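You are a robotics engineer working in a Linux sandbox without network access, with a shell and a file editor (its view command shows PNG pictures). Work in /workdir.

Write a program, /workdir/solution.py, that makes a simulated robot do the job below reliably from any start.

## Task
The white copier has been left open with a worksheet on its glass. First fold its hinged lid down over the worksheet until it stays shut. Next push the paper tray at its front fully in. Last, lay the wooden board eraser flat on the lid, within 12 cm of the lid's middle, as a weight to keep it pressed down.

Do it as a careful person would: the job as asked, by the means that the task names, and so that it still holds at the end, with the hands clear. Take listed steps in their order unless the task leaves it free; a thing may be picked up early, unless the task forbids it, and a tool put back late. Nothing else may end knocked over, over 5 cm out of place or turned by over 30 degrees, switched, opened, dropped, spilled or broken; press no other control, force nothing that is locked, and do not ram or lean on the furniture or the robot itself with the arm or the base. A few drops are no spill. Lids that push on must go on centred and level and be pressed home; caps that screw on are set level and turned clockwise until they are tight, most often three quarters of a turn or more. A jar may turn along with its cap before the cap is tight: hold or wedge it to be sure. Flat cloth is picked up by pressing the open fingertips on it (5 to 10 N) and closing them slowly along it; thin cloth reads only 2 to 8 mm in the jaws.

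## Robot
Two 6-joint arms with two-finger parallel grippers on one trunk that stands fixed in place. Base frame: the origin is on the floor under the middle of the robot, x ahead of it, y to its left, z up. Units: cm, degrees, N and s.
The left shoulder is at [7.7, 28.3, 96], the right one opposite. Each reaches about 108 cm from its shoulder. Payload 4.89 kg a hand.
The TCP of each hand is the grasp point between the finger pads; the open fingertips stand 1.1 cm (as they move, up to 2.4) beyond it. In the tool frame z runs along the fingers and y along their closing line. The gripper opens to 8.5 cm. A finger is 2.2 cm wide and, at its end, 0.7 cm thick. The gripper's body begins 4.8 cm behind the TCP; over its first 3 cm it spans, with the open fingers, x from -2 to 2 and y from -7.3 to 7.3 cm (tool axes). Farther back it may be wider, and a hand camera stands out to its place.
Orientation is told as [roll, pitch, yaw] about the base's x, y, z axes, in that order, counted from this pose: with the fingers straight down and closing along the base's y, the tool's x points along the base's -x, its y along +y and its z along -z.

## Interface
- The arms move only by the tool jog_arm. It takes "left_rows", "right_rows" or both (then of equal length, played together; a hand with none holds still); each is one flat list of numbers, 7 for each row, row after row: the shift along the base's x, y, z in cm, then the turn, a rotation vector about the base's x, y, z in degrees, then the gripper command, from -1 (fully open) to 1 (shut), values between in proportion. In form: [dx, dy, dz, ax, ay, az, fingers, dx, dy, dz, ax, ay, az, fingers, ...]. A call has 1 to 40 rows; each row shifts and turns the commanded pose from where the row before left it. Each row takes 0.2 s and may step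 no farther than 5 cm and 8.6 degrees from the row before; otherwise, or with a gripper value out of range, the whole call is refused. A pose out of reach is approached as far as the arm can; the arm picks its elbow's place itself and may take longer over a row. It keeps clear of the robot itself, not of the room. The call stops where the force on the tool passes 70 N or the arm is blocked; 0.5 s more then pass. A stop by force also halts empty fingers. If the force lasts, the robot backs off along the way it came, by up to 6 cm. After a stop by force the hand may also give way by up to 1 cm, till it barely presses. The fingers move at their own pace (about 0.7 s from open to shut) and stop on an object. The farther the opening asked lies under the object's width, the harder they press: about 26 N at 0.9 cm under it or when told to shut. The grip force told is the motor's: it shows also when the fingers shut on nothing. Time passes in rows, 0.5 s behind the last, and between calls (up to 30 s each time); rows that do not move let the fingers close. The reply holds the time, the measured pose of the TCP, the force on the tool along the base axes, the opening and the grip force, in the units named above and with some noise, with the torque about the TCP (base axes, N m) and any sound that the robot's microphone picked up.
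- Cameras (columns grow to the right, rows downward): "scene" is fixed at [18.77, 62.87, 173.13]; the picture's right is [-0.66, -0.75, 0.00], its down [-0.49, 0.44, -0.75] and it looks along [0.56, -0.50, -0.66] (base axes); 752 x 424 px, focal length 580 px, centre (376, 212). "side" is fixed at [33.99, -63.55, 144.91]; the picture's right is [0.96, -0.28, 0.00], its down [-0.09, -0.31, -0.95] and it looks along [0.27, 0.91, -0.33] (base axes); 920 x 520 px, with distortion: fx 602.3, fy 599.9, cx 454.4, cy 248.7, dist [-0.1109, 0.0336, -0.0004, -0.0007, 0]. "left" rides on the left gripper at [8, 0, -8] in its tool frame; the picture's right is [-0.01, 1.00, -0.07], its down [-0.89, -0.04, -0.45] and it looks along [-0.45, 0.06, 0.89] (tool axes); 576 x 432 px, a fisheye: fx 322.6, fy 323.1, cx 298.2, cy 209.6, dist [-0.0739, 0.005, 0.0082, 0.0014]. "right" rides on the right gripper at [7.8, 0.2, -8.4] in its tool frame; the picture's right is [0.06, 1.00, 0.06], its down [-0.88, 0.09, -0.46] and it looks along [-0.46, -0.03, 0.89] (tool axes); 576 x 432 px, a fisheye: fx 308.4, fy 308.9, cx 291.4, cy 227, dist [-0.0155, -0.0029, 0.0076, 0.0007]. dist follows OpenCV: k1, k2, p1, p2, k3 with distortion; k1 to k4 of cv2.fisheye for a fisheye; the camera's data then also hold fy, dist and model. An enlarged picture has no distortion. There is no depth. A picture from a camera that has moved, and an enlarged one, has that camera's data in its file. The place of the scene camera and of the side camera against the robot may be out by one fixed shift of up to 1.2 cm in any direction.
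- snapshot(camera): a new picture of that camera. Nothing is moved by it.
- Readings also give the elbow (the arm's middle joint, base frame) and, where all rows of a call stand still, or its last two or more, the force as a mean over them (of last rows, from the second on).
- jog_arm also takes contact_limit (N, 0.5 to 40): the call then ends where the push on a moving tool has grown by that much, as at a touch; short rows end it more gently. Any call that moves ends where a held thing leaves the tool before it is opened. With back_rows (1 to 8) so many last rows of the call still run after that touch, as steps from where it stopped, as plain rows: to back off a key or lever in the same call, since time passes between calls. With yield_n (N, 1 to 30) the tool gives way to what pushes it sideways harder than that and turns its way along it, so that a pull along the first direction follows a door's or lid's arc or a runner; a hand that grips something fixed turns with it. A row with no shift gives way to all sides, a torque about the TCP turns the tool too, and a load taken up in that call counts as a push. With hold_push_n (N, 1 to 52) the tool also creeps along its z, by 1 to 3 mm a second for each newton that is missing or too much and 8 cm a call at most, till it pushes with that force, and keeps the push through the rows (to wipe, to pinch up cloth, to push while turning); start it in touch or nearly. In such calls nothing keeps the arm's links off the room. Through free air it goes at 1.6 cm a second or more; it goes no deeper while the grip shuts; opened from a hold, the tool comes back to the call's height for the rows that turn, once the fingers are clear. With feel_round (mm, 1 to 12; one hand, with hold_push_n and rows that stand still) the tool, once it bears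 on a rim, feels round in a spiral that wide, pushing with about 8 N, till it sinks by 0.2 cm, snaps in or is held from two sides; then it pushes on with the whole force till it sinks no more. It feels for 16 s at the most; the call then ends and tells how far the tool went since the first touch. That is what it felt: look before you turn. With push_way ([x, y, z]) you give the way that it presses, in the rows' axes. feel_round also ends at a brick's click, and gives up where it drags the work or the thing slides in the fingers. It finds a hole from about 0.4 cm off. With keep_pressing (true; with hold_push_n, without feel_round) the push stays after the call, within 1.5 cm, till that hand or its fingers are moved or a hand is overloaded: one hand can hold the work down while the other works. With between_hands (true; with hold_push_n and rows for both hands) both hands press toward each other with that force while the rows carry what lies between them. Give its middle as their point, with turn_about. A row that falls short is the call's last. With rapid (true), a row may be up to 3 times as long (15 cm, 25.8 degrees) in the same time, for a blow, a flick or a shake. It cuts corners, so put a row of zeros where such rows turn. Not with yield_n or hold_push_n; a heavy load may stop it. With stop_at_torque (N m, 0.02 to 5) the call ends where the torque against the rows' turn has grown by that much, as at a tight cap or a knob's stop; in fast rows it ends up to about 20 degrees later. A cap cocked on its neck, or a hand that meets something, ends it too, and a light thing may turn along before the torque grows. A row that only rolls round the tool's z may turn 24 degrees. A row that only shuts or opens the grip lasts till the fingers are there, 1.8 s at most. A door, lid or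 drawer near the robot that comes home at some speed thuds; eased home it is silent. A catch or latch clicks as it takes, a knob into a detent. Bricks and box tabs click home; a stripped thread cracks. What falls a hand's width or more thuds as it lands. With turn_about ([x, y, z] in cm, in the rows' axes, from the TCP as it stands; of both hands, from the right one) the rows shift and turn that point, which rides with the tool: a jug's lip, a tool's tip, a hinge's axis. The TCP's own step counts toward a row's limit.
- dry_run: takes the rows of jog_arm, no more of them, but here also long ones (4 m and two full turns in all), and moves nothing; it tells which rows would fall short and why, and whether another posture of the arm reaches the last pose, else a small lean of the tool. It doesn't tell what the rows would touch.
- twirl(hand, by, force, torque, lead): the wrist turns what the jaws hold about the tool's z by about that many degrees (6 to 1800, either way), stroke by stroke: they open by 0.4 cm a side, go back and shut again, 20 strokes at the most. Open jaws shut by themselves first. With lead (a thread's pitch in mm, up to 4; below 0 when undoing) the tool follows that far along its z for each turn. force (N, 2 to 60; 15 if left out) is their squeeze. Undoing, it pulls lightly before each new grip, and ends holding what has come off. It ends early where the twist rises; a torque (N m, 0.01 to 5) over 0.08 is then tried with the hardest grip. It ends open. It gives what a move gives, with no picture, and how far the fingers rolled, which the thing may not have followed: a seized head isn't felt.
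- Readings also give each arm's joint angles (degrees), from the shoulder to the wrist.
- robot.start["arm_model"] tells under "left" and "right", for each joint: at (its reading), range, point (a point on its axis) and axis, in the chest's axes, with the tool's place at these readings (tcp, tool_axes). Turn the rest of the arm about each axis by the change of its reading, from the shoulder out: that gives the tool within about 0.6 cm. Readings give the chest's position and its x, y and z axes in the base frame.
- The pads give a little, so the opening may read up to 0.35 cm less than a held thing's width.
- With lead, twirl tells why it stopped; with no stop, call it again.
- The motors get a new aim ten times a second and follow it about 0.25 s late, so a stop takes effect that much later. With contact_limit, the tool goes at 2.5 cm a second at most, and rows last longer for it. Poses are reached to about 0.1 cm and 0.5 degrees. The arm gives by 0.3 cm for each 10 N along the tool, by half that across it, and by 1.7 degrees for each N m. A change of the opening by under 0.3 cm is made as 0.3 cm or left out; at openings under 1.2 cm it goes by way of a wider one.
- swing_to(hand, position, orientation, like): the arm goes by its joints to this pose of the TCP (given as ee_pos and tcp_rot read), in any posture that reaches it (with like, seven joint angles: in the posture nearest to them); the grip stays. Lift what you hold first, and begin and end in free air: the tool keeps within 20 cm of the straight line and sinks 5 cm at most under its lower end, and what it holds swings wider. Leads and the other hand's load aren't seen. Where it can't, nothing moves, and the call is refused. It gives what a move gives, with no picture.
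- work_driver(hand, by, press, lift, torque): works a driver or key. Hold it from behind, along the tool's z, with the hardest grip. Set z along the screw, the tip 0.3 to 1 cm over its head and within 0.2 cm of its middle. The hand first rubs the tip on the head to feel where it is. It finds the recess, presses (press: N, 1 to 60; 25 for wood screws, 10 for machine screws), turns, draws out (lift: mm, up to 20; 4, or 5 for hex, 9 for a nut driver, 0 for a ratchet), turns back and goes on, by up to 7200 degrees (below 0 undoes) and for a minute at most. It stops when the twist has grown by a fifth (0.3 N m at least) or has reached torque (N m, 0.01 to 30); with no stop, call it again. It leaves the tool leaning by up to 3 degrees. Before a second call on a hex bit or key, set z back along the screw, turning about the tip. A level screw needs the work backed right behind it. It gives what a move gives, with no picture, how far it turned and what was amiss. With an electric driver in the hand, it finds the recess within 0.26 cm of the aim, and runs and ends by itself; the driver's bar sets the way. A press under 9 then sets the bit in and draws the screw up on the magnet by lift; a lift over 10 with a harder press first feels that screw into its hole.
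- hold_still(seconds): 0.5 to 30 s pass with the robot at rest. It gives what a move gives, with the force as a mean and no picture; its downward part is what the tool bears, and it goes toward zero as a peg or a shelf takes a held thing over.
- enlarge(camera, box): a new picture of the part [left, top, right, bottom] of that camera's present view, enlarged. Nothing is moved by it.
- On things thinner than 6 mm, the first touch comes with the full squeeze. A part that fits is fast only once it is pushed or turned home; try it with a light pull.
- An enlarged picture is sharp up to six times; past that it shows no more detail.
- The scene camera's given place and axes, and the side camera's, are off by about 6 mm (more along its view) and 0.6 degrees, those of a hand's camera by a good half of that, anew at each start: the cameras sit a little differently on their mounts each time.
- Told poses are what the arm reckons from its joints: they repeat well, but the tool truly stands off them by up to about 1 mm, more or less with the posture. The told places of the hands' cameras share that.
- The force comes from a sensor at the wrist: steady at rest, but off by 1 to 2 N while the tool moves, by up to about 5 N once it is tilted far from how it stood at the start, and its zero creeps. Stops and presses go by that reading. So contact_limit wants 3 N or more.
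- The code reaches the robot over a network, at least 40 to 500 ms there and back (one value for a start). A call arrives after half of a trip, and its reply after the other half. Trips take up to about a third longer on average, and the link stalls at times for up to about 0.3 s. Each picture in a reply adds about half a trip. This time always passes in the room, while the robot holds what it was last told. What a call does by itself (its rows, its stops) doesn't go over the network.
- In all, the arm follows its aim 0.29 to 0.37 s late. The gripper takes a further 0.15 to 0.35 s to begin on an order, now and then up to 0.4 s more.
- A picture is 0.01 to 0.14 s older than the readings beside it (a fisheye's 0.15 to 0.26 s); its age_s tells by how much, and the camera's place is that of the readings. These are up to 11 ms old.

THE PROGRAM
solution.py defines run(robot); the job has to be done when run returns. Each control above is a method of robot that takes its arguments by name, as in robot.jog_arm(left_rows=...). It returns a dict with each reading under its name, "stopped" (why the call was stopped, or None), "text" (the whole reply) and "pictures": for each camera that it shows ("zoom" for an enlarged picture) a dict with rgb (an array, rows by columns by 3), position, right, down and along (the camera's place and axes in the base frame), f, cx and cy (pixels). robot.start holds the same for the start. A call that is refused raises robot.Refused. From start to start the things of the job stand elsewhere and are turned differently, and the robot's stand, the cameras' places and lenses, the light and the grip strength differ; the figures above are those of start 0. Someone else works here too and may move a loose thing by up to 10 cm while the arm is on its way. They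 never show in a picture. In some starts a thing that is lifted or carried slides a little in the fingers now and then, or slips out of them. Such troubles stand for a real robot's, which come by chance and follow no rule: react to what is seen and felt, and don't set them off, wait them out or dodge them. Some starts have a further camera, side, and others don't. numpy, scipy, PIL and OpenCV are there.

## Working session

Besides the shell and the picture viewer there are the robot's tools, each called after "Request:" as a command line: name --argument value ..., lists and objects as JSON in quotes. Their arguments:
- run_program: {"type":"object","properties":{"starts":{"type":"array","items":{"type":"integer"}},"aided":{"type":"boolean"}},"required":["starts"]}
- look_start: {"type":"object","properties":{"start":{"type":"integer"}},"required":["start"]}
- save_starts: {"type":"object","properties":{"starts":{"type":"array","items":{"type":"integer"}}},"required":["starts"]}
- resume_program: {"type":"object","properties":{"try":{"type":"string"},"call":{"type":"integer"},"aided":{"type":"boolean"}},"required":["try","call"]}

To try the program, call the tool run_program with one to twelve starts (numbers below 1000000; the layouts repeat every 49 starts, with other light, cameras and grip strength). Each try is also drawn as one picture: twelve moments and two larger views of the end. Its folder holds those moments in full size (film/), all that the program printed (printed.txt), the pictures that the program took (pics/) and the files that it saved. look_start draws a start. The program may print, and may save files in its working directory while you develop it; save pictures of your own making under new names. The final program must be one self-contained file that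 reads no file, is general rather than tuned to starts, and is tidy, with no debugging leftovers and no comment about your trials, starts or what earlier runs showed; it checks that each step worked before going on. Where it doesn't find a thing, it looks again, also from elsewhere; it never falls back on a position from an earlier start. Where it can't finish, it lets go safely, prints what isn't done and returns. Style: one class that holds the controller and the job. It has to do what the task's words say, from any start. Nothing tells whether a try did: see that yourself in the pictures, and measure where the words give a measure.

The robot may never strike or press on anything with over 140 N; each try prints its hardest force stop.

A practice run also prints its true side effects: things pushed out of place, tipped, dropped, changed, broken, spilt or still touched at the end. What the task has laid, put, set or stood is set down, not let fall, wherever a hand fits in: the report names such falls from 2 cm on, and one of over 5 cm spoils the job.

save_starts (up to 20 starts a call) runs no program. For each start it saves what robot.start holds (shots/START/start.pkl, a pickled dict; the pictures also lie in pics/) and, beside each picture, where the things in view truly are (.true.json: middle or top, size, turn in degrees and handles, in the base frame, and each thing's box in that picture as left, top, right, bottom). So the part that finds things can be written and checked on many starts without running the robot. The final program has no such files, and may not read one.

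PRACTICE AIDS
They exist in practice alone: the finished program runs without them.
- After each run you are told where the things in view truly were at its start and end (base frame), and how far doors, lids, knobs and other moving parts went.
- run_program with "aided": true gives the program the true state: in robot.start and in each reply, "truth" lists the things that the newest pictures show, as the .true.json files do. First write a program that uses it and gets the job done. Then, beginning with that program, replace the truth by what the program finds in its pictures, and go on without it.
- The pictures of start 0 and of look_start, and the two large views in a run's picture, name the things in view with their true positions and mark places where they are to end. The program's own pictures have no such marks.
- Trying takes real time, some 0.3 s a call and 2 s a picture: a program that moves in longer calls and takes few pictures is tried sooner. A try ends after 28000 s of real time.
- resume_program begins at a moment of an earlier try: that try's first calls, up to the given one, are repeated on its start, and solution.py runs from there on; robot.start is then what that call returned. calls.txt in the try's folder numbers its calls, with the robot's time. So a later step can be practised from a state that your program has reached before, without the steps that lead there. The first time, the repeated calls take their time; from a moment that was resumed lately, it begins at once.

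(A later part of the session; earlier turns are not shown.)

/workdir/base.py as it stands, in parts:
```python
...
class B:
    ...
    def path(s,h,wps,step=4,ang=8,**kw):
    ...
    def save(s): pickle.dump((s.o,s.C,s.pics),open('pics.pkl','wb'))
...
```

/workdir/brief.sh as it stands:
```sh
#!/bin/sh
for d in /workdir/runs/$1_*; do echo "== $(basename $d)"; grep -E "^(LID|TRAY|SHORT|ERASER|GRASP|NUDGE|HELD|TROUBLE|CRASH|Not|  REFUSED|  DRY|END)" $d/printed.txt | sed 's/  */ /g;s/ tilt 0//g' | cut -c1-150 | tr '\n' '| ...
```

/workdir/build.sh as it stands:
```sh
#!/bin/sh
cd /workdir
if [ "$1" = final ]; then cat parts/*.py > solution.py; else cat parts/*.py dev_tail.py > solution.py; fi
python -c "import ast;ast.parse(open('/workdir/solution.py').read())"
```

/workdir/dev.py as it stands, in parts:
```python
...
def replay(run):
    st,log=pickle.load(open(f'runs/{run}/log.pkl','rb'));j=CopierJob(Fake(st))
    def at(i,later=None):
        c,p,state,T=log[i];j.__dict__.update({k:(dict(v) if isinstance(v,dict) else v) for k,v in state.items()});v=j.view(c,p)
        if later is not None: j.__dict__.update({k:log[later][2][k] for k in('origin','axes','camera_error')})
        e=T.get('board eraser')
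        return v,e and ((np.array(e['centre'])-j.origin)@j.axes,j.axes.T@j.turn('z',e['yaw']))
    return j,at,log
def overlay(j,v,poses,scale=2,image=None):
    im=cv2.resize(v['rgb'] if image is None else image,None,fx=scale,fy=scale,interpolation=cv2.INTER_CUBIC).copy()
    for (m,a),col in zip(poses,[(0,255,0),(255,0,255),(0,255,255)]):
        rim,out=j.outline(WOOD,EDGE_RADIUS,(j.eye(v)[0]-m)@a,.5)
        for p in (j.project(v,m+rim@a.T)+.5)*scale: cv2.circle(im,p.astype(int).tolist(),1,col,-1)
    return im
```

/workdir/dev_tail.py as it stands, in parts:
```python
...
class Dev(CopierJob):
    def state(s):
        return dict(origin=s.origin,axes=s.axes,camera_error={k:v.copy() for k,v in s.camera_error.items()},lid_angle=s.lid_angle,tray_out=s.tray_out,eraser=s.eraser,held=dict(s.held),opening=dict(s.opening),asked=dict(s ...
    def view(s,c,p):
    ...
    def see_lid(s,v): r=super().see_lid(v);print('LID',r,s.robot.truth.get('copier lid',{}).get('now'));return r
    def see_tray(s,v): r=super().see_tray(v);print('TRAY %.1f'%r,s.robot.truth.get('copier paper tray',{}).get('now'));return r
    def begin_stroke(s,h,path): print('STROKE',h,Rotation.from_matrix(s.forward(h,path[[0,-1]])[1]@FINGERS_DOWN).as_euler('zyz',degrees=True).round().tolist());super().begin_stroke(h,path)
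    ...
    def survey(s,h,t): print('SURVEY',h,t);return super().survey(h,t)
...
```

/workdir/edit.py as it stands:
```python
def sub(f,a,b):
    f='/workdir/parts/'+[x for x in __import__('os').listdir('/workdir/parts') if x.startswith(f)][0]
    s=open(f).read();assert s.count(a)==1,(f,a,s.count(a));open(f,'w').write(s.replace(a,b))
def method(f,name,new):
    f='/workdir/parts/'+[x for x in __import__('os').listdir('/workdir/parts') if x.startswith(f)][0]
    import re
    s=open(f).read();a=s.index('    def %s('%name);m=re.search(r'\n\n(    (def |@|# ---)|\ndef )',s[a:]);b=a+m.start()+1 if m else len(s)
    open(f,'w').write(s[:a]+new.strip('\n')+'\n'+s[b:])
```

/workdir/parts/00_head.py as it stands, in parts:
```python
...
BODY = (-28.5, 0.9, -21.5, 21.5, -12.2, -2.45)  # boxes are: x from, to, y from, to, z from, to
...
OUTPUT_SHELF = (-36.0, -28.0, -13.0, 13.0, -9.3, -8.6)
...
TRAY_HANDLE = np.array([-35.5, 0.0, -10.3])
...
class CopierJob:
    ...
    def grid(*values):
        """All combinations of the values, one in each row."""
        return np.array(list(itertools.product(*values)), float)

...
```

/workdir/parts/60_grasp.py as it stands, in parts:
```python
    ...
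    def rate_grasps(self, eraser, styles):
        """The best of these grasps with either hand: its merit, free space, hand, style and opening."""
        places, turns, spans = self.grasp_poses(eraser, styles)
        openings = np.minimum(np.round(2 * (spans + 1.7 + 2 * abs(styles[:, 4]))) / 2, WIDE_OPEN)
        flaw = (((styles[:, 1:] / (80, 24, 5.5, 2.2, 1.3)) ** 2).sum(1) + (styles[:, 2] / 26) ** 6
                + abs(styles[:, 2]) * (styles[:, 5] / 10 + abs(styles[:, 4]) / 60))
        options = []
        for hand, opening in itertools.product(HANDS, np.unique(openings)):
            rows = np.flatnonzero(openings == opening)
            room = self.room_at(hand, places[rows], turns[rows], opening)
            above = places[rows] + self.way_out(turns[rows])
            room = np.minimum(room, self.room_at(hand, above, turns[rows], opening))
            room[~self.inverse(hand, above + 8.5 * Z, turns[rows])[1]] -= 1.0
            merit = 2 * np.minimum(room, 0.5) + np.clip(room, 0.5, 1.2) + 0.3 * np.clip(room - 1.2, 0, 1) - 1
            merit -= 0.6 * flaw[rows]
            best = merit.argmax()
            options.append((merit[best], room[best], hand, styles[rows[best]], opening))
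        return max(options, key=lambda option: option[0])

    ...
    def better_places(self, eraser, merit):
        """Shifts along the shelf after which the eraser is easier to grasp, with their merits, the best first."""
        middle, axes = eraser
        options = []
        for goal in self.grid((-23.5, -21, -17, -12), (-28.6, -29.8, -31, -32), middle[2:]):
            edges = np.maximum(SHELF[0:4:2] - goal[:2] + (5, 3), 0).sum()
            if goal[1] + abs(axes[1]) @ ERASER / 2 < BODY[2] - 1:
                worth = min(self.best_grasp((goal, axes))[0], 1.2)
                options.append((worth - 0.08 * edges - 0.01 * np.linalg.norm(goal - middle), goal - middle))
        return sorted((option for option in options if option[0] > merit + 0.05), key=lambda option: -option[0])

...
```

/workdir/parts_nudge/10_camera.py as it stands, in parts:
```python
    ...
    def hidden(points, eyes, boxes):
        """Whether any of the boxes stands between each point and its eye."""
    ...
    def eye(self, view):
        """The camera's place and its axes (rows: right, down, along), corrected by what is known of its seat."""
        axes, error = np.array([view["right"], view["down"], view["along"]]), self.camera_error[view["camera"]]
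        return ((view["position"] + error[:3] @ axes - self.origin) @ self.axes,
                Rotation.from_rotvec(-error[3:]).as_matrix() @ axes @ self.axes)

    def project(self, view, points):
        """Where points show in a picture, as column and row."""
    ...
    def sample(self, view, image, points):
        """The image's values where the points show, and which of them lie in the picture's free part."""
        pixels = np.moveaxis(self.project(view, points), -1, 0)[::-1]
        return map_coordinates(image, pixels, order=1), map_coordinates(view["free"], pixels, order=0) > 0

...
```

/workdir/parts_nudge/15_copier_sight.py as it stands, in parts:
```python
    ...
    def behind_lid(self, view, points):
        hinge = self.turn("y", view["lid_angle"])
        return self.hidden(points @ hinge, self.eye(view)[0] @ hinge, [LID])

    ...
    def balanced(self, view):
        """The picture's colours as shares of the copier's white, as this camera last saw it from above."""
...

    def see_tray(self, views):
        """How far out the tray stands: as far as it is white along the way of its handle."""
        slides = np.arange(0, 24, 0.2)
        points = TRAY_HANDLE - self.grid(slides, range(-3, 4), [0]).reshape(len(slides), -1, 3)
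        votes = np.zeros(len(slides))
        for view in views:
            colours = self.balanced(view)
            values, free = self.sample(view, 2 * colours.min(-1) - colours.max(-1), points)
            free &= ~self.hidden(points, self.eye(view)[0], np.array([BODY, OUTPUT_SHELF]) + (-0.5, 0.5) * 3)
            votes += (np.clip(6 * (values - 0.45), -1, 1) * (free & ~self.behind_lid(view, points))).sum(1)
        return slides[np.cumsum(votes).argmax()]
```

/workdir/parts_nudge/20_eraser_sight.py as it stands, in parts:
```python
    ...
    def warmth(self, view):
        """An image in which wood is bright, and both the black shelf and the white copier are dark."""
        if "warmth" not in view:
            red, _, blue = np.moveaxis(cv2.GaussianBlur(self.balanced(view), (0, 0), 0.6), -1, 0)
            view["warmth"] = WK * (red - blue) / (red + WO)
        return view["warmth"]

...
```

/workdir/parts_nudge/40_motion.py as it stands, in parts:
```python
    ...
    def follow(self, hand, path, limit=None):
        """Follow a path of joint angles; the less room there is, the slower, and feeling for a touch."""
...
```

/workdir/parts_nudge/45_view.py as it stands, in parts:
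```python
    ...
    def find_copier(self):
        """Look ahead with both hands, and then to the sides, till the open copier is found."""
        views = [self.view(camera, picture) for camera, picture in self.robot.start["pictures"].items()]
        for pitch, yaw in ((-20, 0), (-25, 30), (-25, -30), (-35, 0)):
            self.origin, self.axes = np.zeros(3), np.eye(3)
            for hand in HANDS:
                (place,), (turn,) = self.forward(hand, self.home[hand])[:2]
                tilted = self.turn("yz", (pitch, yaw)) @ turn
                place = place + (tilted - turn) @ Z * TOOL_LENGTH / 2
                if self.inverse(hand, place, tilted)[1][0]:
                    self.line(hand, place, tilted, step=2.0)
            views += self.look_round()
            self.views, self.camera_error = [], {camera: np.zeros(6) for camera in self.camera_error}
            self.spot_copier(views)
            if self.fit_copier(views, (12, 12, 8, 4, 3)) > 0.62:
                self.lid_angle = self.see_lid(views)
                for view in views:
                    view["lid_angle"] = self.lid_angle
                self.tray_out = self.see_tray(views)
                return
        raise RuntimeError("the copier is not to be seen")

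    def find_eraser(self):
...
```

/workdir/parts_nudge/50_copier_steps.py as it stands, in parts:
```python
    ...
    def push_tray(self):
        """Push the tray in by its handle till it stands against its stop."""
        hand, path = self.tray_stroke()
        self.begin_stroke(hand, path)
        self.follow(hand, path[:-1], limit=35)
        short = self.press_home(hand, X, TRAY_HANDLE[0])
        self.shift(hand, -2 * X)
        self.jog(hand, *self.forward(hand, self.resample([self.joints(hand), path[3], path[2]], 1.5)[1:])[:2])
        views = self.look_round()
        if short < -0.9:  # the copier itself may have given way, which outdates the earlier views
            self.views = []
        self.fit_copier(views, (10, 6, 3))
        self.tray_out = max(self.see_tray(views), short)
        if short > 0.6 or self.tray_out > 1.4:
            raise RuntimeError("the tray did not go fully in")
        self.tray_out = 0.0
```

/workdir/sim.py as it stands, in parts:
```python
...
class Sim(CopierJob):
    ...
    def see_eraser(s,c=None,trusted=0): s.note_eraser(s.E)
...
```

```bash
cd /workdir && cat > t.py <<'EOF'
from dev import *
from PIL import Image
np.set_printoptions(precision=2,suppress=True,linewidth=200)
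j,at,log=replay('019_start29');ims=[]
for i in range(12,16):
    v,e=at(i);im=v['rgb'].copy();im[v['free']==0]//=2
    for p in j.project(v,TRAY_HANDLE-j.grid(range(0,24,2),(-3,3),[0])): cv2.circle(im,p.astype(int).tolist(),1,(255,0,0),-1)
    print(v['camera'],j.see_tray([v]));ims.append(cv2.resize(im,(560,400)))
j,at,log=replay('018_start10');v,e=at(18);j.eraser=None;j.see_eraser([v]);im=overlay(j,v,[e,j.eraser],1);ims.append(cv2.resize(im,(560,400)))
w=np.clip(j.warmth(v)*2,0,255).astype(np.uint8);w=np.dstack([w,w,np.where(v['free'],w,160)]).astype(np.uint8);ims.append(cv2.resize(w,(560,400)))
Image.fromarray(np.vstack([np.hstack(ims[:3]),np.hstack(ims[3:])])).save('v/a.png')
EOF
python t.py; grep -A3 "view 18" runs/018_start10/printed.txt
```

```text
scene 0.0
right 16.0
left 0.0
side 0.0
   view 18 right
    fit [-11.84 -28.53 -10.5 ] -4 tilt 0 shown 38 share 0.30 backing 0.0
    fit [-15.64 -28.3  -10.5 ] -3 tilt 0 shown 22 share 0.92 backing 6.8
    fit [-30.4 -36.4   1.7] 0 tilt 0 shown 0 share 0.00 backing 0.0
```

View /workdir/v/a.png

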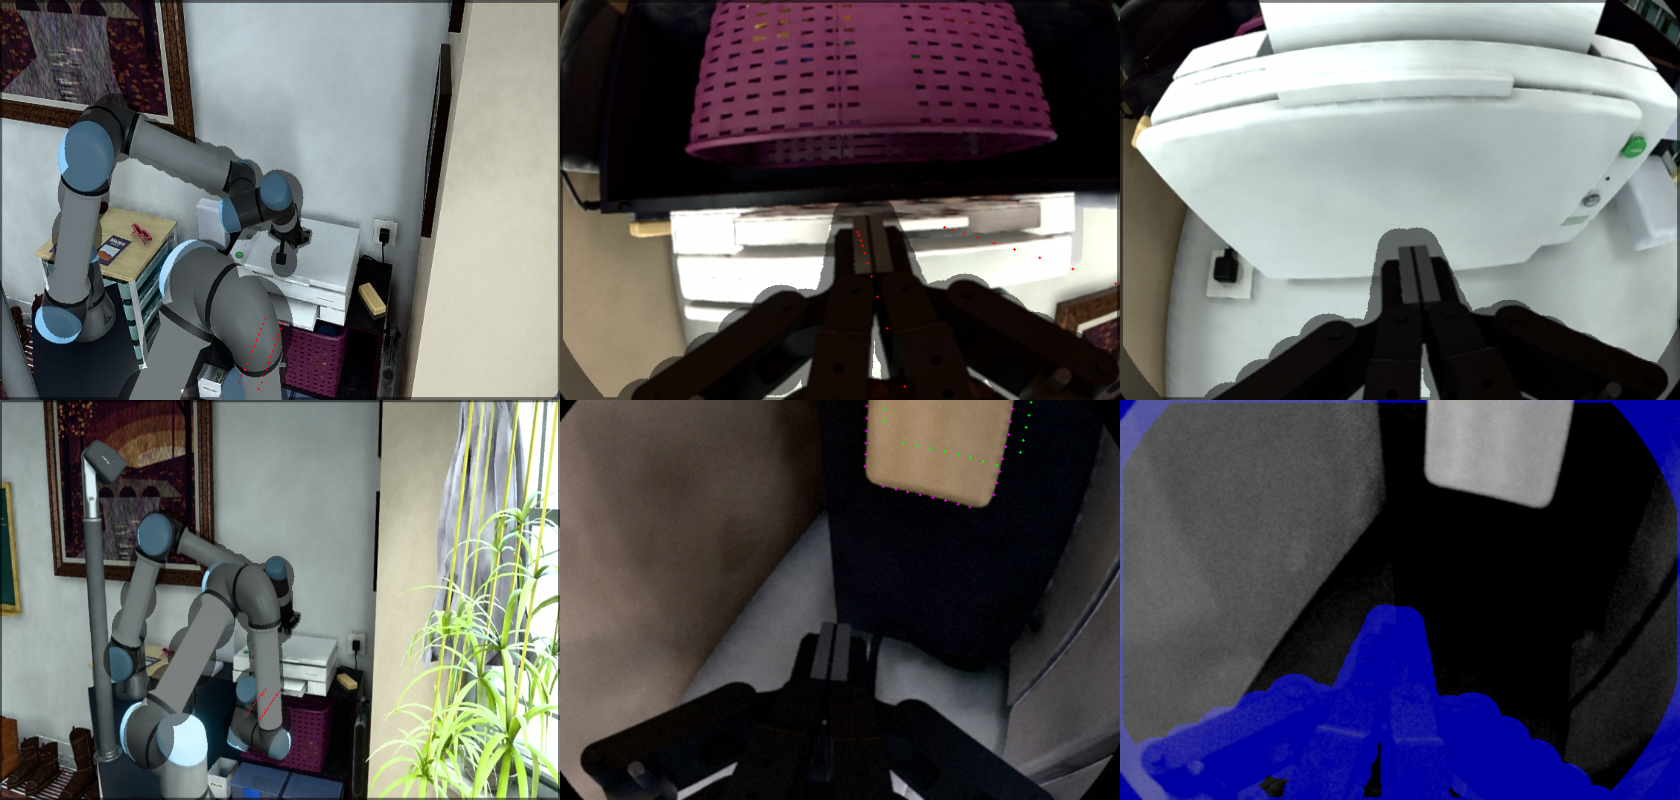

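```bash
cd /workdir && python - <<'EOF'
from edit import *
method('15','see_tray','''
    def see_tray(self, views):
        """How far out the tray stands: as far as it is white along the way of its handle. None if that is hidden."""
        slides = np.arange(0, 25, 0.2)
        points = TRAY_HANDLE - self.grid(slides, range(-3, 4), [0]).reshape(len(slides), -1, 3)
        votes = np.zeros(len(slides))
        for view in views:
            colours, lens = self.balanced(view), self.eye(view)[0]
            values, free = self.sample(view, 2 * colours.min(-1) - colours.max(-1), points)
            free &= ~self.hidden(points, lens, np.array([BODY, OUTPUT_SHELF]) + (-0.5, 0.5) * 3)
            free &= ~self.behind_lid(view, points) & ((lens - points) @ (Z + 0.6 * X) > 0)
            votes += (np.clip(6 * (values - 0.45), -1, 1) * free).sum(1)
        front = np.cumsum(votes).argmax()
        return slides[front] if votes[front:front + 8].sum() < -15 else None
''')
sub('45','''                self.tray_out = self.see_tray(views)
                return
''','''                self.tray_out = self.see_tray(views)
                if self.tray_out is not None:
                    return
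''')
sub('50','''        self.tray_out = max(self.see_tray(views), short)
''','''        seen = self.see_tray(views)
        if seen is None:
            self.follow(hand, path[2::-1], limit=15)
            seen = self.see_tray(self.survey(hand, TRAY_HANDLE - 3 * X))
        self.tray_out = max(seen or 0.0, short)
''')
sub('60','''            merit = 2 * np.minimum(room, 0.5) + np.clip(room, 0.5, 1.2) + 0.3 * np.clip(room - 1.2, 0, 1) - 1
            merit -= 0.6 * flaw[rows]
''','''            merit = 1.6 * np.minimum(room, 1) + 0.35 * np.clip(room - 1, 0, 1.2) - 0.5 - 0.6 * flaw[rows]
''')
sub('60','merit + 0.05','merit + 0.1')
s=open('dev_tail.py').read().replace("print('TRAY %.1f'%r,","print('TRAY',r and round(r,1),");open('dev_tail.py','w').write(s)
EOF
sed -i 's/NUDGE/DRAG/' brief.sh; ./build.sh; cat > p5.py <<'EOF'
from dev import *
for r in sorted(glob.glob('runs/'+sys.argv[1]+'_*')):
    j,at,log=replay(os.path.basename(r));n=len(j.camera_error)
    V=[at(i,4*n)[0] for i in range(3*n,4*n)];a=j.see_tray(V)
    V=[dict(at(i,2*n)[0],lid_angle=log[2*n][2]['lid_angle']) for i in range(2*n)];b=j.see_tray([v for v in V if v['camera']!='side'])
    print(r[14:],n,a and round(a,1),b and round(b-log[0][3]['copier paper tray']['now'],1),end=' | ')
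EOF
python p5.py "01[789]"
```

```text
0 4 0.0 0.0 | 1 4 0.4 0.0 | 5 4 0.0 -0.1 | 10 4 0.0 0.0 | 11 4 0.0 -0.0 | 13 4 0.6 -0.1 | 15 4 0.0 0.1 | 16 4 0.0 -0.0 | 18 4 0.4 0.1 | 3 4 0.0 0.0 | 4 4 0.0 -0.2 | 6 4 0.0 0.0 | 7 4 0.0 -0.2 | 19 4 0.0 -0.1 | 23 4 0.4 -0.1 | 24 4 0.0 0.0 | 25 4 0.0 0.1 | 26 4 0.0 0.1 | 27 4 0.4 0.0 | 28 4 0.0 0.0 | 29 4 None 0.2 | 30 4 0.0 0.0 | 32 4 0.0 0.1 | 
```

Request:
run_program --starts '[9,20,24,30,32,29,54,59,61,72]' --aided true

```text
start 9: the program ran to its end; ended at 190 s after 81 calls; force stops 0; side effects: none; picture: runs/021_start9/film.png
truly, at the start (base frame, cm): copier lid middle [92.2, 5.7, 102.0], turned to 47.8 degrees (shut 0.0, open 80.0); copier paper tray middle [71.4, 7.7, 80.8], slid to 11.47 (shut 0.0, open 22.0); board eraser middle [94.4, -21.8, 81.5], turned 7.0 degrees
truly, at the end (base frame, cm): copier lid middle [88.2, 5.2, 91.1], turned to -0.0 degrees (shut 0.0, open 80.0); copier paper tray middle [82.9, 8.9, 80.8], slid to 0.0 (shut 0.0, open 22.0); board eraser middle [87.8, 5.4, 93.7], turned 6.0 degrees
truly, parts that move: copier lid turns from 0 (shut) to 80 (open) degrees: 47.8 at the start, -0 to 47.8 on the way, -0 at the end; copier paper tray slides from 0 (shut) to 220 (open) mm: 114.7 at the start, -0 to 114.7 on the way, 0 at the end; copier power key slides from 0 (shut) to 3 (open) mm: -0 at the start, -0 to -0 on the way, -0 at the end; copier copy key slides from 0 (shut) to 3 (open) mm: -0 at the start, -0 to -0 on the way, -0 at the end

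start 20: the program ran to its end; ended at 197 s after 79 calls; force stops 0; side effects: none; picture: runs/021_start20/film.png
truly, at the start (base frame, cm): copier lid middle [95.4, -16.5, 102.4], turned to 53.9 degrees (shut 0.0, open 80.0); copier paper tray middle [76.9, -12.4, 80.1], slid to 8.38 (shut 0.0, open 22.0); board eraser middle [87.9, -40.1, 80.8], turned 167.0 degrees
truly, at the end (base frame, cm): copier lid middle [90.2, -16.5, 90.4], turned to -0.0 degrees (shut 0.0, open 80.0); copier paper tray middle [85.2, -12.3, 80.1], slid to 0.0 (shut 0.0, open 22.0); board eraser middle [89.9, -15.9, 93.0], turned 172.0 degrees
truly, parts that move: copier lid turns from 0 (shut) to 80 (open) degrees: 53.9 at the start, -0 to 53.9 on the way, -0 at the end; copier paper tray slides from 0 (shut) to 220 (open) mm: 83.8 at the start, -0 to 83.8 on the way, 0 at the end; copier power key slides from 0 (shut) to 3 (open) mm: -0 at the start, -0 to -0 on the way, -0 at the end; copier copy key slides from 0 (shut) to 3 (open) mm: -0 at the start, -0 to -0 on the way, -0 at the end

start 24: the program ran to its end; ended at 190 s after 82 calls; force stops 0; side effects: none; picture: runs/021_start24/film.png
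truly, at the start (base frame, cm): copier lid middle [92.9, -1.1, 102.9], turned to 47.8 degrees (shut 0.0, open 80.0); copier paper tray middle [73.1, 2.9, 81.7], slid to 10.78 (shut 0.0, open 22.0); board eraser middle [85.5, -25.5, 82.4], turned 44.0 degrees
truly, at the end (base frame, cm): copier lid middle [88.9, -1.1, 92.0], turned to -0.0 degrees (shut 0.0, open 80.0); copier paper tray middle [83.9, 3.1, 81.7], slid to 0.0 (shut 0.0, open 22.0); board eraser middle [88.6, -0.8, 94.6], turned 44.0 degrees
truly, parts that move: copier lid turns from 0 (shut) to 80 (open) degrees: 47.8 at the start, -0 to 47.8 on the way, -0 at the end; copier paper tray slides from 0 (shut) to 220 (open) mm: 107.8 at the start, -0 to 107.8 on the way, 0 at the end; copier power key slides from 0 (shut) to 3 (open) mm: -0 at the start, -0 to -0 on the way, -0 at the end; copier copy key slides from 0 (shut) to 3 (open) mm: -0 at the start, -0 to -0 on the way, -0 at the end

start 30: the program ran to its end; ended at 181 s after 72 calls; force stops 0; side effects: none; picture: runs/021_start30/film.png
truly, at the start (base frame, cm): copier lid middle [92.6, -16.1, 102.9], turned to 48.3 degrees (shut 0.0, open 80.0); copier paper tray middle [73.3, -13.1, 81.6], slid to 10.0 (shut 0.0, open 22.0); board eraser middle [88.5, -39.0, 82.3], turned 13.0 degrees
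truly, at the end (base frame, cm): copier lid middle [88.5, -16.4, 91.9], turned to -0.0 degrees (shut 0.0, open 80.0); copier paper tray middle [83.3, -12.5, 81.6], slid to 0.0 (shut 0.0, open 22.0); board eraser middle [88.4, -16.2, 94.5], turned 22.0 degrees
truly, parts that move: copier lid turns from 0 (shut) to 80 (open) degrees: 48.3 at the start, -0 to 48.3 on the way, -0 at the end; copier paper tray slides from 0 (shut) to 220 (open) mm: 100 at the start, -0 to 100 on the way, 0 at the end; copier power key slides from 0 (shut) to 3 (open) mm: -0 at the start, -0 to -0 on the way, -0 at the end; copier copy key slides from 0 (shut) to 3 (open) mm: -0 at the start, -0 to -0 on the way, -0 at the end

start 32: the program ran to its end; ended at 209 s after 88 calls; force stops 0; side effects: none; picture: runs/021_start32/film.png
truly, at the start (base frame, cm): copier lid middle [105.2, -25.6, 103.5], turned to 55.2 degrees (shut 0.0, open 80.0); copier paper tray middle [85.7, -19.8, 81.0], slid to 9.5 (shut 0.0, open 22.0); board eraser middle [98.7, -49.2, 81.7], turned 2.0 degrees
truly, at the end (base frame, cm): copier lid middle [99.8, -25.2, 91.3], turned to -0.0 degrees (shut 0.0, open 80.0); copier paper tray middle [95.2, -20.6, 81.0], slid to 0.0 (shut 0.0, open 22.0); board eraser middle [99.8, -24.9, 93.9], turned 2.0 degrees
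truly, parts that move: copier lid turns from 0 (shut) to 80 (open) degrees: 55.2 at the start, -0 to 55.2 on the way, -0 at the end; copier paper tray slides from 0 (shut) to 220 (open) mm: 95 at the start, -0 to 95 on the way, 0 at the end; copier copy key slides from 0 (shut) to 3 (open) mm: -0 at the start, -0 to -0 on the way, -0 at the end; copier power key slides from 0 (shut) to 3 (open) mm: -0 at the start, -0 to -0 on the way, -0 at the end

start 29: the program ran to its end; ended at 162 s after 64 calls; force stops 0; side effects: none; picture: runs/021_start29/film.png
truly, at the start (base frame, cm): copier lid middle [79.0, 25.3, 101.5], turned to 45.0 degrees (shut 0.0, open 80.0); copier paper tray middle [63.7, 16.5, 80.8], slid to 8.64 (shut 0.0, open 22.0); board eraser middle [91.0, 2.7, 81.5], turned 82.0 degrees
truly, at the end (base frame, cm): copier lid middle [76.4, 22.9, 91.1], turned to -0.0 degrees (shut 0.0, open 80.0); copier paper tray middle [69.9, 22.5, 80.8], slid to 0.0 (shut 0.0, open 22.0); board eraser middle [74.7, 21.7, 93.7], turned 82.0 degrees; copier copy key middle [55.7, 32.7, 90.0], slid to -0.0 (shut 0.0, open 0.3)
truly, parts that move: copier lid turns from 0 (shut) to 80 (open) degrees: 45 at the start, -0 to 45 on the way, -0 at the end; copier paper tray slides from 0 (shut) to 220 (open) mm: 86.4 at the start, -0 to 86.4 on the way, 0 at the end; copier power key slides from 0 (shut) to 3 (open) mm: -0 at the start, -0 to -0 on the way, -0 at the end; copier copy key slides from 0 (shut) to 3 (open) mm: -0 at the start, -0 to -0 on the way, -0 at the end

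start 54: the program ran to its end; ended at 176 s after 69 calls; force stops 0; side effects: none; picture: runs/021_start54/film.png
truly, at the start (base frame, cm): copier lid middle [92.7, -18.6, 103.2], turned to 55.7 degrees (shut 0.0, open 80.0); copier paper tray middle [72.5, -15.7, 80.6], slid to 9.51 (shut 0.0, open 22.0); board eraser middle [91.6, -43.6, 81.3], turned 2.0 degrees
truly, at the end (base frame, cm): copier lid middle [87.2, -19.0, 90.9], turned to -0.0 degrees (shut 0.0, open 80.0); copier paper tray middle [82.0, -15.1, 80.6], slid to 0.0 (shut 0.0, open 22.0); board eraser middle [87.1, -18.6, 93.5], turned 32.0 degrees
truly, parts that move: copier lid turns from 0 (shut) to 80 (open) degrees: 55.7 at the start, -0 to 55.7 on the way, -0 at the end; copier paper tray slides from 0 (shut) to 220 (open) mm: 95.1 at the start, -0 to 95.1 on the way, 0 at the end; copier power key slides from 0 (shut) to 3 (open) mm: -0 at the start, -0 to -0 on the way, -0 at the end; copier copy key slides from 0 (shut) to 3 (open) mm: -0 at the start, -0 to -0 on the way, -0 at the end

start 59: the program ran to its end; ended at 183 s after 75 calls; force stops 0; side effects: none; picture: runs/021_start59/film.png
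truly, at the start (base frame, cm): copier lid middle [97.2, -26.9, 103.8], turned to 55.7 degrees (shut 0.0, open 80.0); copier paper tray middle [78.1, -21.3, 81.2], slid to 8.97 (shut 0.0, open 22.0); board eraser middle [92.4, -52.0, 81.9], turned 173.0 degrees
truly, at the end (base frame, cm): copier lid middle [91.7, -26.5, 91.5], turned to -0.0 degrees (shut 0.0, open 80.0); copier paper tray middle [87.0, -21.9, 81.2], slid to 0.0 (shut 0.0, open 22.0); board eraser middle [91.6, -26.3, 94.1], turned -166.0 degrees
truly, parts that move: copier lid turns from 0 (shut) to 80 (open) degrees: 55.7 at the start, -0 to 55.7 on the way, -0 at the end; copier paper tray slides from 0 (shut) to 220 (open) mm: 89.7 at the start, -0 to 89.7 on the way, 0 at the end; copier power key slides from 0 (shut) to 3 (open) mm: -0 at the start, -0 to -0 on the way, -0 at the end; copier copy key slides from 0 (shut) to 3 (open) mm: -0 at the start, -0 to -0 on the way, -0 at the end

start 61: the program ran to its end; ended at 197 s after 79 calls; force stops 0; side effects: none; picture: runs/021_start61/film.png
truly, at the start (base frame, cm): copier lid middle [81.1, 29.6, 103.8], turned to 52.1 degrees (shut 0.0, open 80.0); copier paper tray middle [62.7, 18.0, 81.8], slid to 11.64 (shut 0.0, open 22.0); board eraser middle [92.0, 9.5, 82.5], turned 50.0 degrees
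truly, at the end (base frame, cm): copier lid middle [77.6, 26.3, 92.1], turned to -0.0 degrees (shut 0.0, open 80.0); copier paper tray middle [71.1, 26.0, 81.8], slid to 0.0 (shut 0.0, open 22.0); board eraser middle [77.3, 26.4, 94.7], turned 48.0 degrees
truly, parts that move: copier lid turns from 0 (shut) to 80 (open) degrees: 52.1 at the start, -0 to 52.1 on the way, -0 at the end; copier paper tray slides from 0 (shut) to 220 (open) mm: 116.4 at the start, -0 to 116.4 on the way, 0 at the end; copier copy key slides from 0 (shut) to 3 (open) mm: -0 at the start, -0 to -0 on the way, -0 at the end; copier power key slides from 0 (shut) to 3 (open) mm: -0 at the start, -0 to -0 on the way, -0 at the end

start 72: the program ran to its end; ended at 210 s after 82 calls; force stops 0; side effects: none; picture: runs/021_start72/film.png
truly, at the start (base frame, cm): copier lid middle [92.8, -20.6, 103.2], turned to 51.9 degrees (shut 0.0, open 80.0); copier paper tray middle [73.9, -16.9, 81.2], slid to 9.05 (shut 0.0, open 22.0); board eraser middle [87.3, -47.3, 81.9], turned 7.0 degrees
truly, at the end (base frame, cm): copier lid middle [88.0, -20.7, 91.5], turned to -0.0 degrees (shut 0.0, open 80.0); copier paper tray middle [83.0, -16.7, 81.2], slid to 0.0 (shut 0.0, open 22.0); board eraser middle [88.1, -20.4, 94.1], turned 7.0 degrees
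truly, parts that move: copier lid turns from 0 (shut) to 80 (open) degrees: 51.9 at the start, -0 to 51.9 on the way, -0 at the end; copier paper tray slides from 0 (shut) to 220 (open) mm: 90.5 at the start, -0 to 90.5 on the way, 0 at the end; copier power key slides from 0 (shut) to 3 (open) mm: -0 at the start, -0 to -0 on the way, -0 at the end; copier copy key slides from 0 (shut) to 3 (open) mm: -0 at the start, -0 to -0 on the way, -0 at the end
```

```bash
cd /workdir && ./brief.sh 021
```

```text
== 021_start20
LID 54.0 53.9|TRAY 8.4 8.38|SHORT -0.19|LID 0.0 -0.0|SHORT -0.25|TRAY 0.0 0.0|ERASER [-16.91 -27.7 -10.48] -14 TRUE [-16.95 -27.64 -10.44] -14 0|GRASP merit -1.75 room -0.58 right [180. 30. 1. -2.3 1. 0. ] 8.5 0.1s|DRAG right [ 60. -10. -22.9 0. 0. ] [-6.59 -2.1 0. ]|ERASER [-16.95 -27.75 -10.46] -14 TRUE [-16.95 -27.64 -10.44] -14 0|ERASER [-23.59 -29.78 -10.49] -14 TRUE [-23.57 -29.68 -10.44] -15 0|GRASP merit 0.35 room 1.36 right [180. 60. 5. 4.1 1. 0. ] 8.5 0.2s|ERASER [-23.59 -29.78 -10.49] -14 TRUE [-23.57 -29.68 -10.44] -15 0|HELD [-2. 0. 5.73] [-2.89 0. 6.38] [-22.86 -30.53 -5.62] -15 tilt 6 TRUE [-23.17 -30.08 -6.14] -10 2|HELD [-2.89 0. 6.38] [-2.89 0. 6.38] [-14.27 -3.97 5.24] -15 TRUE [-14.63 -3.46 4.76] -10 6|ERASER None TRUE [-14.73 -3.46 1.76] -9 0|ERASER [-14.75 -3.64 1.68] -9 TRUE [-14.73 -3.49 1.76] -9 0|END t 196.6|
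== 021_start24
LID 48.0 47.8|TRAY 10.6 10.78|SHORT 0.26|LID 0.0 -0.0|SHORT -0.40|TRAY 0.0 0.0|ERASER [-18.01 -28.6 -10.5 ] 43 TRUE [-17.97 -28.59 -10.44] 43 0|GRASP merit -1.78 room -0.54 right [ 0. 10. -17. -1.8 0. 0. ] 7.0 0.3s|DRAG right [ 30. -10. -18.1 -4. -1. ] [-5.49 -0. 0. ]|ERASER [-17.98 -28.54 -10.5 ] 43 TRUE [-17.97 -28.59 -10.44] 43 0|ERASER [-23.32 -28.49 -10.5 ] 43 TRUE [-23.37 -28.52 -10.44] 43 0|GRASP merit 0.48 room 2.12 left [ 0. -20. -20.5 -1.8 1. 0. ] 8.5 0.3s|ERASER [-23.3 -28.5 -10.49] 43 TRUE [-23.47 -28.52 -10.44] 43 0|HELD [-1.48 -0. 3.29] [-1.48 -0. 3.29] [-24.86 -27.08 -7.08] 43 TRUE [-25.04 -27. -6.94] 42 4|HELD [-1.48 -0. 3.29] [-1.48 -0. 3.29] [-14.37 -3.81 5.24] 43 TRUE [-14.62 -3.74 5.26] 42 4|ERASER [-14.6 -3.91 1.69] 43 TRUE [-14.62 -3.94 1.76] 43 0|END t 190.2|
== 021_start29
LID 45.0 45.0|TRAY 8.8 8.64|SHORT -0.22|LID 0.0 -0.0|SHORT -0.15|TRAY 0.0 0.0|ERASER [-17.94 -28.86 -10.48] 38 TRUE [-17.91 -28.85 -10.46] 38 0|GRASP merit 1.07 room 1.48 right [ 0. -6. -11. -1.8 0. 0. ] 6.5 0.2s|ERASER [-17.95 -28.83 -10.49] 38 TRUE [-17.91 -28.85 -10.46] 38 0|HELD [-1.86 0. 1.83] [-1.86 0. 1.83] [-18.32 -28.22 -6.15] 38 TRUE [-18.34 -28.15 -6.16] 38 0|HELD [-1.86 0. 1.83] [-1.86 0. 1.83] [-16.41 -3.99 5.15] 38 TRUE [-16.43 -3.86 5.14] 38 0|ERASER [-16.55 -3.92 1.69] 38 TRUE [-16.43 -3.86 1.74] 38 0|END t 162.1|
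== 021_start30
LID 48.0 48.3|TRAY 10.0 10.0|SHORT -0.29|LID 0.0 -0.0|SHORT -0.01|TRAY 0.0 0.0|ERASER [-16.12 -26.92 -10.45] 8 TRUE [-16.06 -26.84 -10.46] 9 0|GRASP merit -2.29 room -0.91 right [ 0. -6. -1. -4.1 0. 0. ] 6.5 0.2s|DRAG right [ 60. -10. -24.5 -2. 0. ] [-7.38 -1.68 0. ]|ERASER [-16.05 -26.81 -10.46] 8 TRUE [-16.06 -26.84 -10.46] 9 0|ERASER [-23.49 -28.67 -10.51] 17 TRUE [-23.61 -28.72 -10.46] 17 0|GRASP merit 0.50 room 1.68 right [ 0. -20. -19. -4.1 0. 0. ] 7.0 0.2s|ERASER [-23.4 -28.66 -10.5 ] 17 TRUE [-23.61 -28.72 -10.46] 17 0|HELD [-3.6 0. 4.07] [-3.6 0. 4.07] [-23.71 -27.75 -7.55] 17 TRUE [-23.83 -27.61 -7.56] 18 13|HELD [-3.6 0. 4.07] [-3.66 0.26 4.33] [-14.3 -3.82 4.94] 18 tilt 12 TRUE [-14.57 -3.89 5.04] 18 13|ERASER [-14.5 -4.06 1.69] 18 TRUE [-14.59 -4.09 1.74] 18 0|END t 180.5|
== 021_start32
LID 55.5 55.2|TRAY 9.6 9.5|SHORT 0.14|LID 0.0 -0.0|SHORT -0.09|TRAY 0.0 0.0|ERASER [-13.79 -28.12 -10.46] 8 TRUE [-13.74 -28.08 -10.52] 6 0|GRASP merit -1.92 room -0.79 right [ 0. -8. -6.5 -2.3 0. 0. ] 6.5 0.2s|DRAG right [ 60. -10. -22.9 0. 0. ] [-9.71 -0.48 0. ]|ERASER [-19.01 -25.27 -10.49] 6 TRUE [-19.07 -25.17 -10.52] 6 0|GRASP merit -3.55 room -1.36 right [ 0. -52. -8.5 -4.1 -1. 0. ] 8.5 0.2s|DRAG right [ 90. 0. -22.9 0. 0. ] [-4.49 -4.53 0. ]|ERASER [-18.96 -25.23 -10.48] 6 TRUE [-19.07 -25.17 -10.52] 6 0|ERASER [-23.3 -29.86 -10.5 ] 6 TRUE [-23.43 -29.91 -10.52] 5 0|GRASP merit 0.04 room 1.31 right [ 0. -34. -22. -4.1 0. 0. ] 7.0 0.2s|ERASER [-23.34 -30.05 -10.48] 6 TRUE [-23.43 -29.91 -10.52] 5 0|HELD [-3.17 0. 4.78] [-3.17 0. 4.78] [-23.4 -28.7 -6.64] 6 TRUE [-23.43 -28.51 -6.82] 7 2|HELD [-3.17 0. 4.78] [-3.17 0. 4.78] [-14.42 -3.98 5.19] 6 TRUE [-14.46 -3.77 5.08] 6 2|ERASER [-14.35 -3.93 1.7 ] 6 TRUE [-14.46 -3.77 1.68] 6 0|END t 208.7|
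== 021_start54
LID 55.5 55.7|TRAY 9.8 9.51|SHORT -0.04|LID 0.0 -0.0|SHORT -0.12|TRAY 0.0 0.0|ERASER [-11.56 -29.13 -10.5 ] -2 TRUE [-11.61 -28.99 -10.46] -2 0|GRASP merit -0.71 room -0.11 right [180. 6. 5.5 0. 0. 0. ] 6.5 0.2s|DRAG right [ 60. 0. -23.7 0. 0. ] [-9.44 -2.87 0. ]|ERASER [-11.69 -29.05 -10.49] -2 TRUE [-11.61 -28.99 -10.46] -2 0|ERASER [-21.09 -31.87 -10.49] -2 TRUE [-21.01 -31.78 -10.46] -2 0|GRASP merit 0.54 room 0.81 right [180. -2. 14. -1.3 0. 0. ] 7.0 0.2s|ERASER [-21.01 -31.83 -10.49] -2 TRUE [-21.01 -31.78 -10.46] -2 0|HELD [1.43 0. 1.74] [1.43 0. 1.74] [-21.14 -30.93 -6.27] -2 TRUE [-21.15 -30.77 -6.26] -2 1|HELD [1.43 0. 1.74] [1.43 0. 1.74] [-16.49 -7.01 5.2 ] -2 TRUE [-16.47 -6.92 5.04] -2 4|ERASER [-14.52 -3.82 1.68] 28 TRUE [-14.46 -3.75 1.74] 28 0|END t 175.7|
== 021_start59
LID 55.5 55.7|TRAY 9.0 8.97|SHORT 0.17|LID 0.0 -0.0|SHORT -0.29|TRAY 0.0 0.0|ERASER [-11.92 -29.67 -10.5 ] -3 TRUE [-11.89 -29.7 -10.48] -3 0|GRASP merit -0.72 room -0.08 right [180. 4. 8.5 -0.5 0. 0. ] 6.5 0.2s|DRAG right [ 60. -10. -22.9 0. 0. ] [-11.58 1.07 0. ]|ERASER [-11.99 -29.65 -10.5 ] -3 TRUE [-11.89 -29.7 -10.48] -3 0|ERASER [-23.49 -28.67 -10.49] -3 TRUE [-23.37 -28.76 -10.48] -2 0|GRASP merit 0.55 room 1.18 right [ 0. 46. 8.5 4.1 0. 0. ] 6.5 0.2s|ERASER [-23.38 -28.73 -10.48] -2 TRUE [-23.37 -28.76 -10.48] -2 0|HELD [ 2.72 -0. 5.27] [ 2.89 -0.11 5.14] [-23.34 -28.03 -6.17] -1 tilt 7 TRUE [-23.32 -28.06 -6.18] -1 9|HELD [ 2.89 -0.11 5.14] [ 2.89 -0.11 5.14] [-14.36 -4.01 5.21] 19 TRUE [-14.41 -4.01 5.22] 19 2|ERASER [-14.38 -4.09 1.7 ] 18 TRUE [-14.4 -4.11 1.72] 18 0|END t 183.1|
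== 021_start61
LID 52.5 52.1|TRAY 11.6 11.64|SHORT 0.16|LID 0.0 -0.0|SHORT -0.32|TRAY 0.6 0.0|ERASER [-15.52 -26.43 -10.48] 6 TRUE [-15.56 -26.35 -10.58] 6 0|GRASP merit -1.52 room -0.30 left [ 0. -44. 5. -4.1 0. 0. ] 6.5 0.2s|DRAG right [120. -20. -26.9 -4. 0. ] [-1.48 -3.37 0. ]|ERASER [-15.58 -26.38 -10.48] 6 TRUE [-15.56 -26.35 -10.58] 6 0|ERASER [-16.98 -29.83 -10.49] 4 TRUE [-16.96 -29.85 -10.58] 4 0|GRASP merit 1.16 room 1.60 left [ 0. -34. -2.5 -1.3 0. 0. ] 6.5 0.2s|ERASER [-16.95 -29.89 -10.49] 4 TRUE [-16.97 -29.82 -10.58] 4 0|HELD [-1.2 0. 2.61] [-1.2 0. 2.61] [-17.01 -29.77 -6.11] 4 TRUE [-16.98 -29.68 -6.18] 5 0|HELD [-1.2 0. 2.61] [-1.2 0. 2.61] [-14.39 -3.95 5.18] 4 TRUE [-14.46 -3.88 5.12] 5 0|ERASER [-14.51 -4.04 1.69] 5 TRUE [-14.53 -3.95 1.62] 4 0|END t 197.2|
== 021_start72
LID 51.0 51.9|TRAY 9.0 9.05|SHORT -0.14|LID 0.0 -0.0|SHORT -0.17|TRAY 0.0 0.0|ERASER [-15.95 -30.77 -10.48] 5 TRUE [-15.98 -30.74 -10.52] 5 0|GRASP merit 0.23 room 0.58 right [ 0. 4. -11.5 -1.8 0. 0. ] 6.5 0.2s|DRAG right [-30. 0. -23.7 0. 0. ] [-5.05 -1.23 0. ]|ERASER [-15.91 -30.83 -10.48] 5 TRUE [-15.98 -30.74 -10.52] 5 0|ERASER [-16.18 -30.85 -10.47] 5 TRUE [-16.19 -30.83 -10.52] 5 0|GRASP merit 0.28 room 0.60 right [ 0. 6. -11.5 -1.3 0. 0. ] 6.5 0.2s|DRAG right [-30. 0. -23.7 0. 0. ] [-4.82 -1.15 0. ]|ERASER [-16.15 -30.83 -10.46] 5 TRUE [-16.19 -30.83 -10.52] 5 0|ERASER [-16.32 -30.87 -10.46] 5 TRUE [-16.39 -30.83 -10.52] 5 0|GRASP merit 0.29 room 0.61 right [ 0. -2. -12. -1.3 0. 0. ] 6.5 0.2s|DRAG right [-30. 0. -22.9 0. 0. ] [-4.68 -1.13 0. ]|ERASER [-16.32 -30.9 -10.45] 5 TRUE [-16.39 -30.83 -10.52] 5 0|ERASER [-16.39 -30.89 -10.45] 5 TRUE [-16.49 -30.83 -10.52] 5 0|GRASP merit 0.28 room 0.60 right [ 0. 0. -12. -1.3 0. 0. ] 6.5 0.2s|ERASER [-16.42 -30.82 -10.45] 5 TRUE [-16.49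 -30.83 -10.52] 5 0|HELD [-1.29 0. 1.68] [-1.29 0. 1.68] [-16.55 -30.08 -6.4 ] 5 TRUE [-16.56 -30.02 -6.42] 5 1|HELD [-1.29 0. 1.68] [-1.29 0. 1.68] [-14.44 -3.99 5.28] 5 TRUE [-14.44 -3.88 5.18] 5 1|ERASER [-14.31 -3.82 1.69] 5 TRUE [-14.34 -3.88 1.68] 5 0|END t 209.9|
== 021_start9
LID 48.0 47.8|TRAY 11.4 11.47|SHORT -0.07|LID 0.0 -0.0|SHORT -0.49|TRAY 0.0 0.0|ERASER [-11.1 -31.57 -10.51] 1 TRUE [-10.89 -31.81 -10.53] 1 0|GRASP merit -2.59 room -0.88 right [ 0. -14. -21. -1.3 0. 0. ] 7.0 0.1s|DRAG right [ 0. -30. -19.7 -2. 0. ] [-9.9 -0.43 0. ]|ERASER [-11.15 -31.79 -10.53] 1 TRUE [-10.89 -31.81 -10.53] 1 0|ERASER [-20.95 -32.46 -10.5 ] 0 TRUE [-20.8 -32.35 -10.53] -0 0|GRASP merit 1.30 room 2.17 left [ 0. -32. -9. -1.3 0. 0. ] 6.5 0.2s|ERASER [-20.73 -32.19 -10.49] 0 TRUE [-20.99 -32.28 -10.56] -0 0|HELD [-1.24 0. 2.74] [-1.24 0. 2.74] [-20.67 -31.56 -6.08] -0 TRUE [-20.91 -31.48 -6.16] -0 0|HELD [-1.24 0. 2.74] [-1.24 0. 2.74] [-14.32 -3.97 5.24] -0 TRUE [-20.91 -31.48 -6.16] -0 0|ERASER [-14.58 -3.88 1.7 ] -0 TRUE [-20.91 -31.48 -6.16] -0 0|END t 189.8|
```

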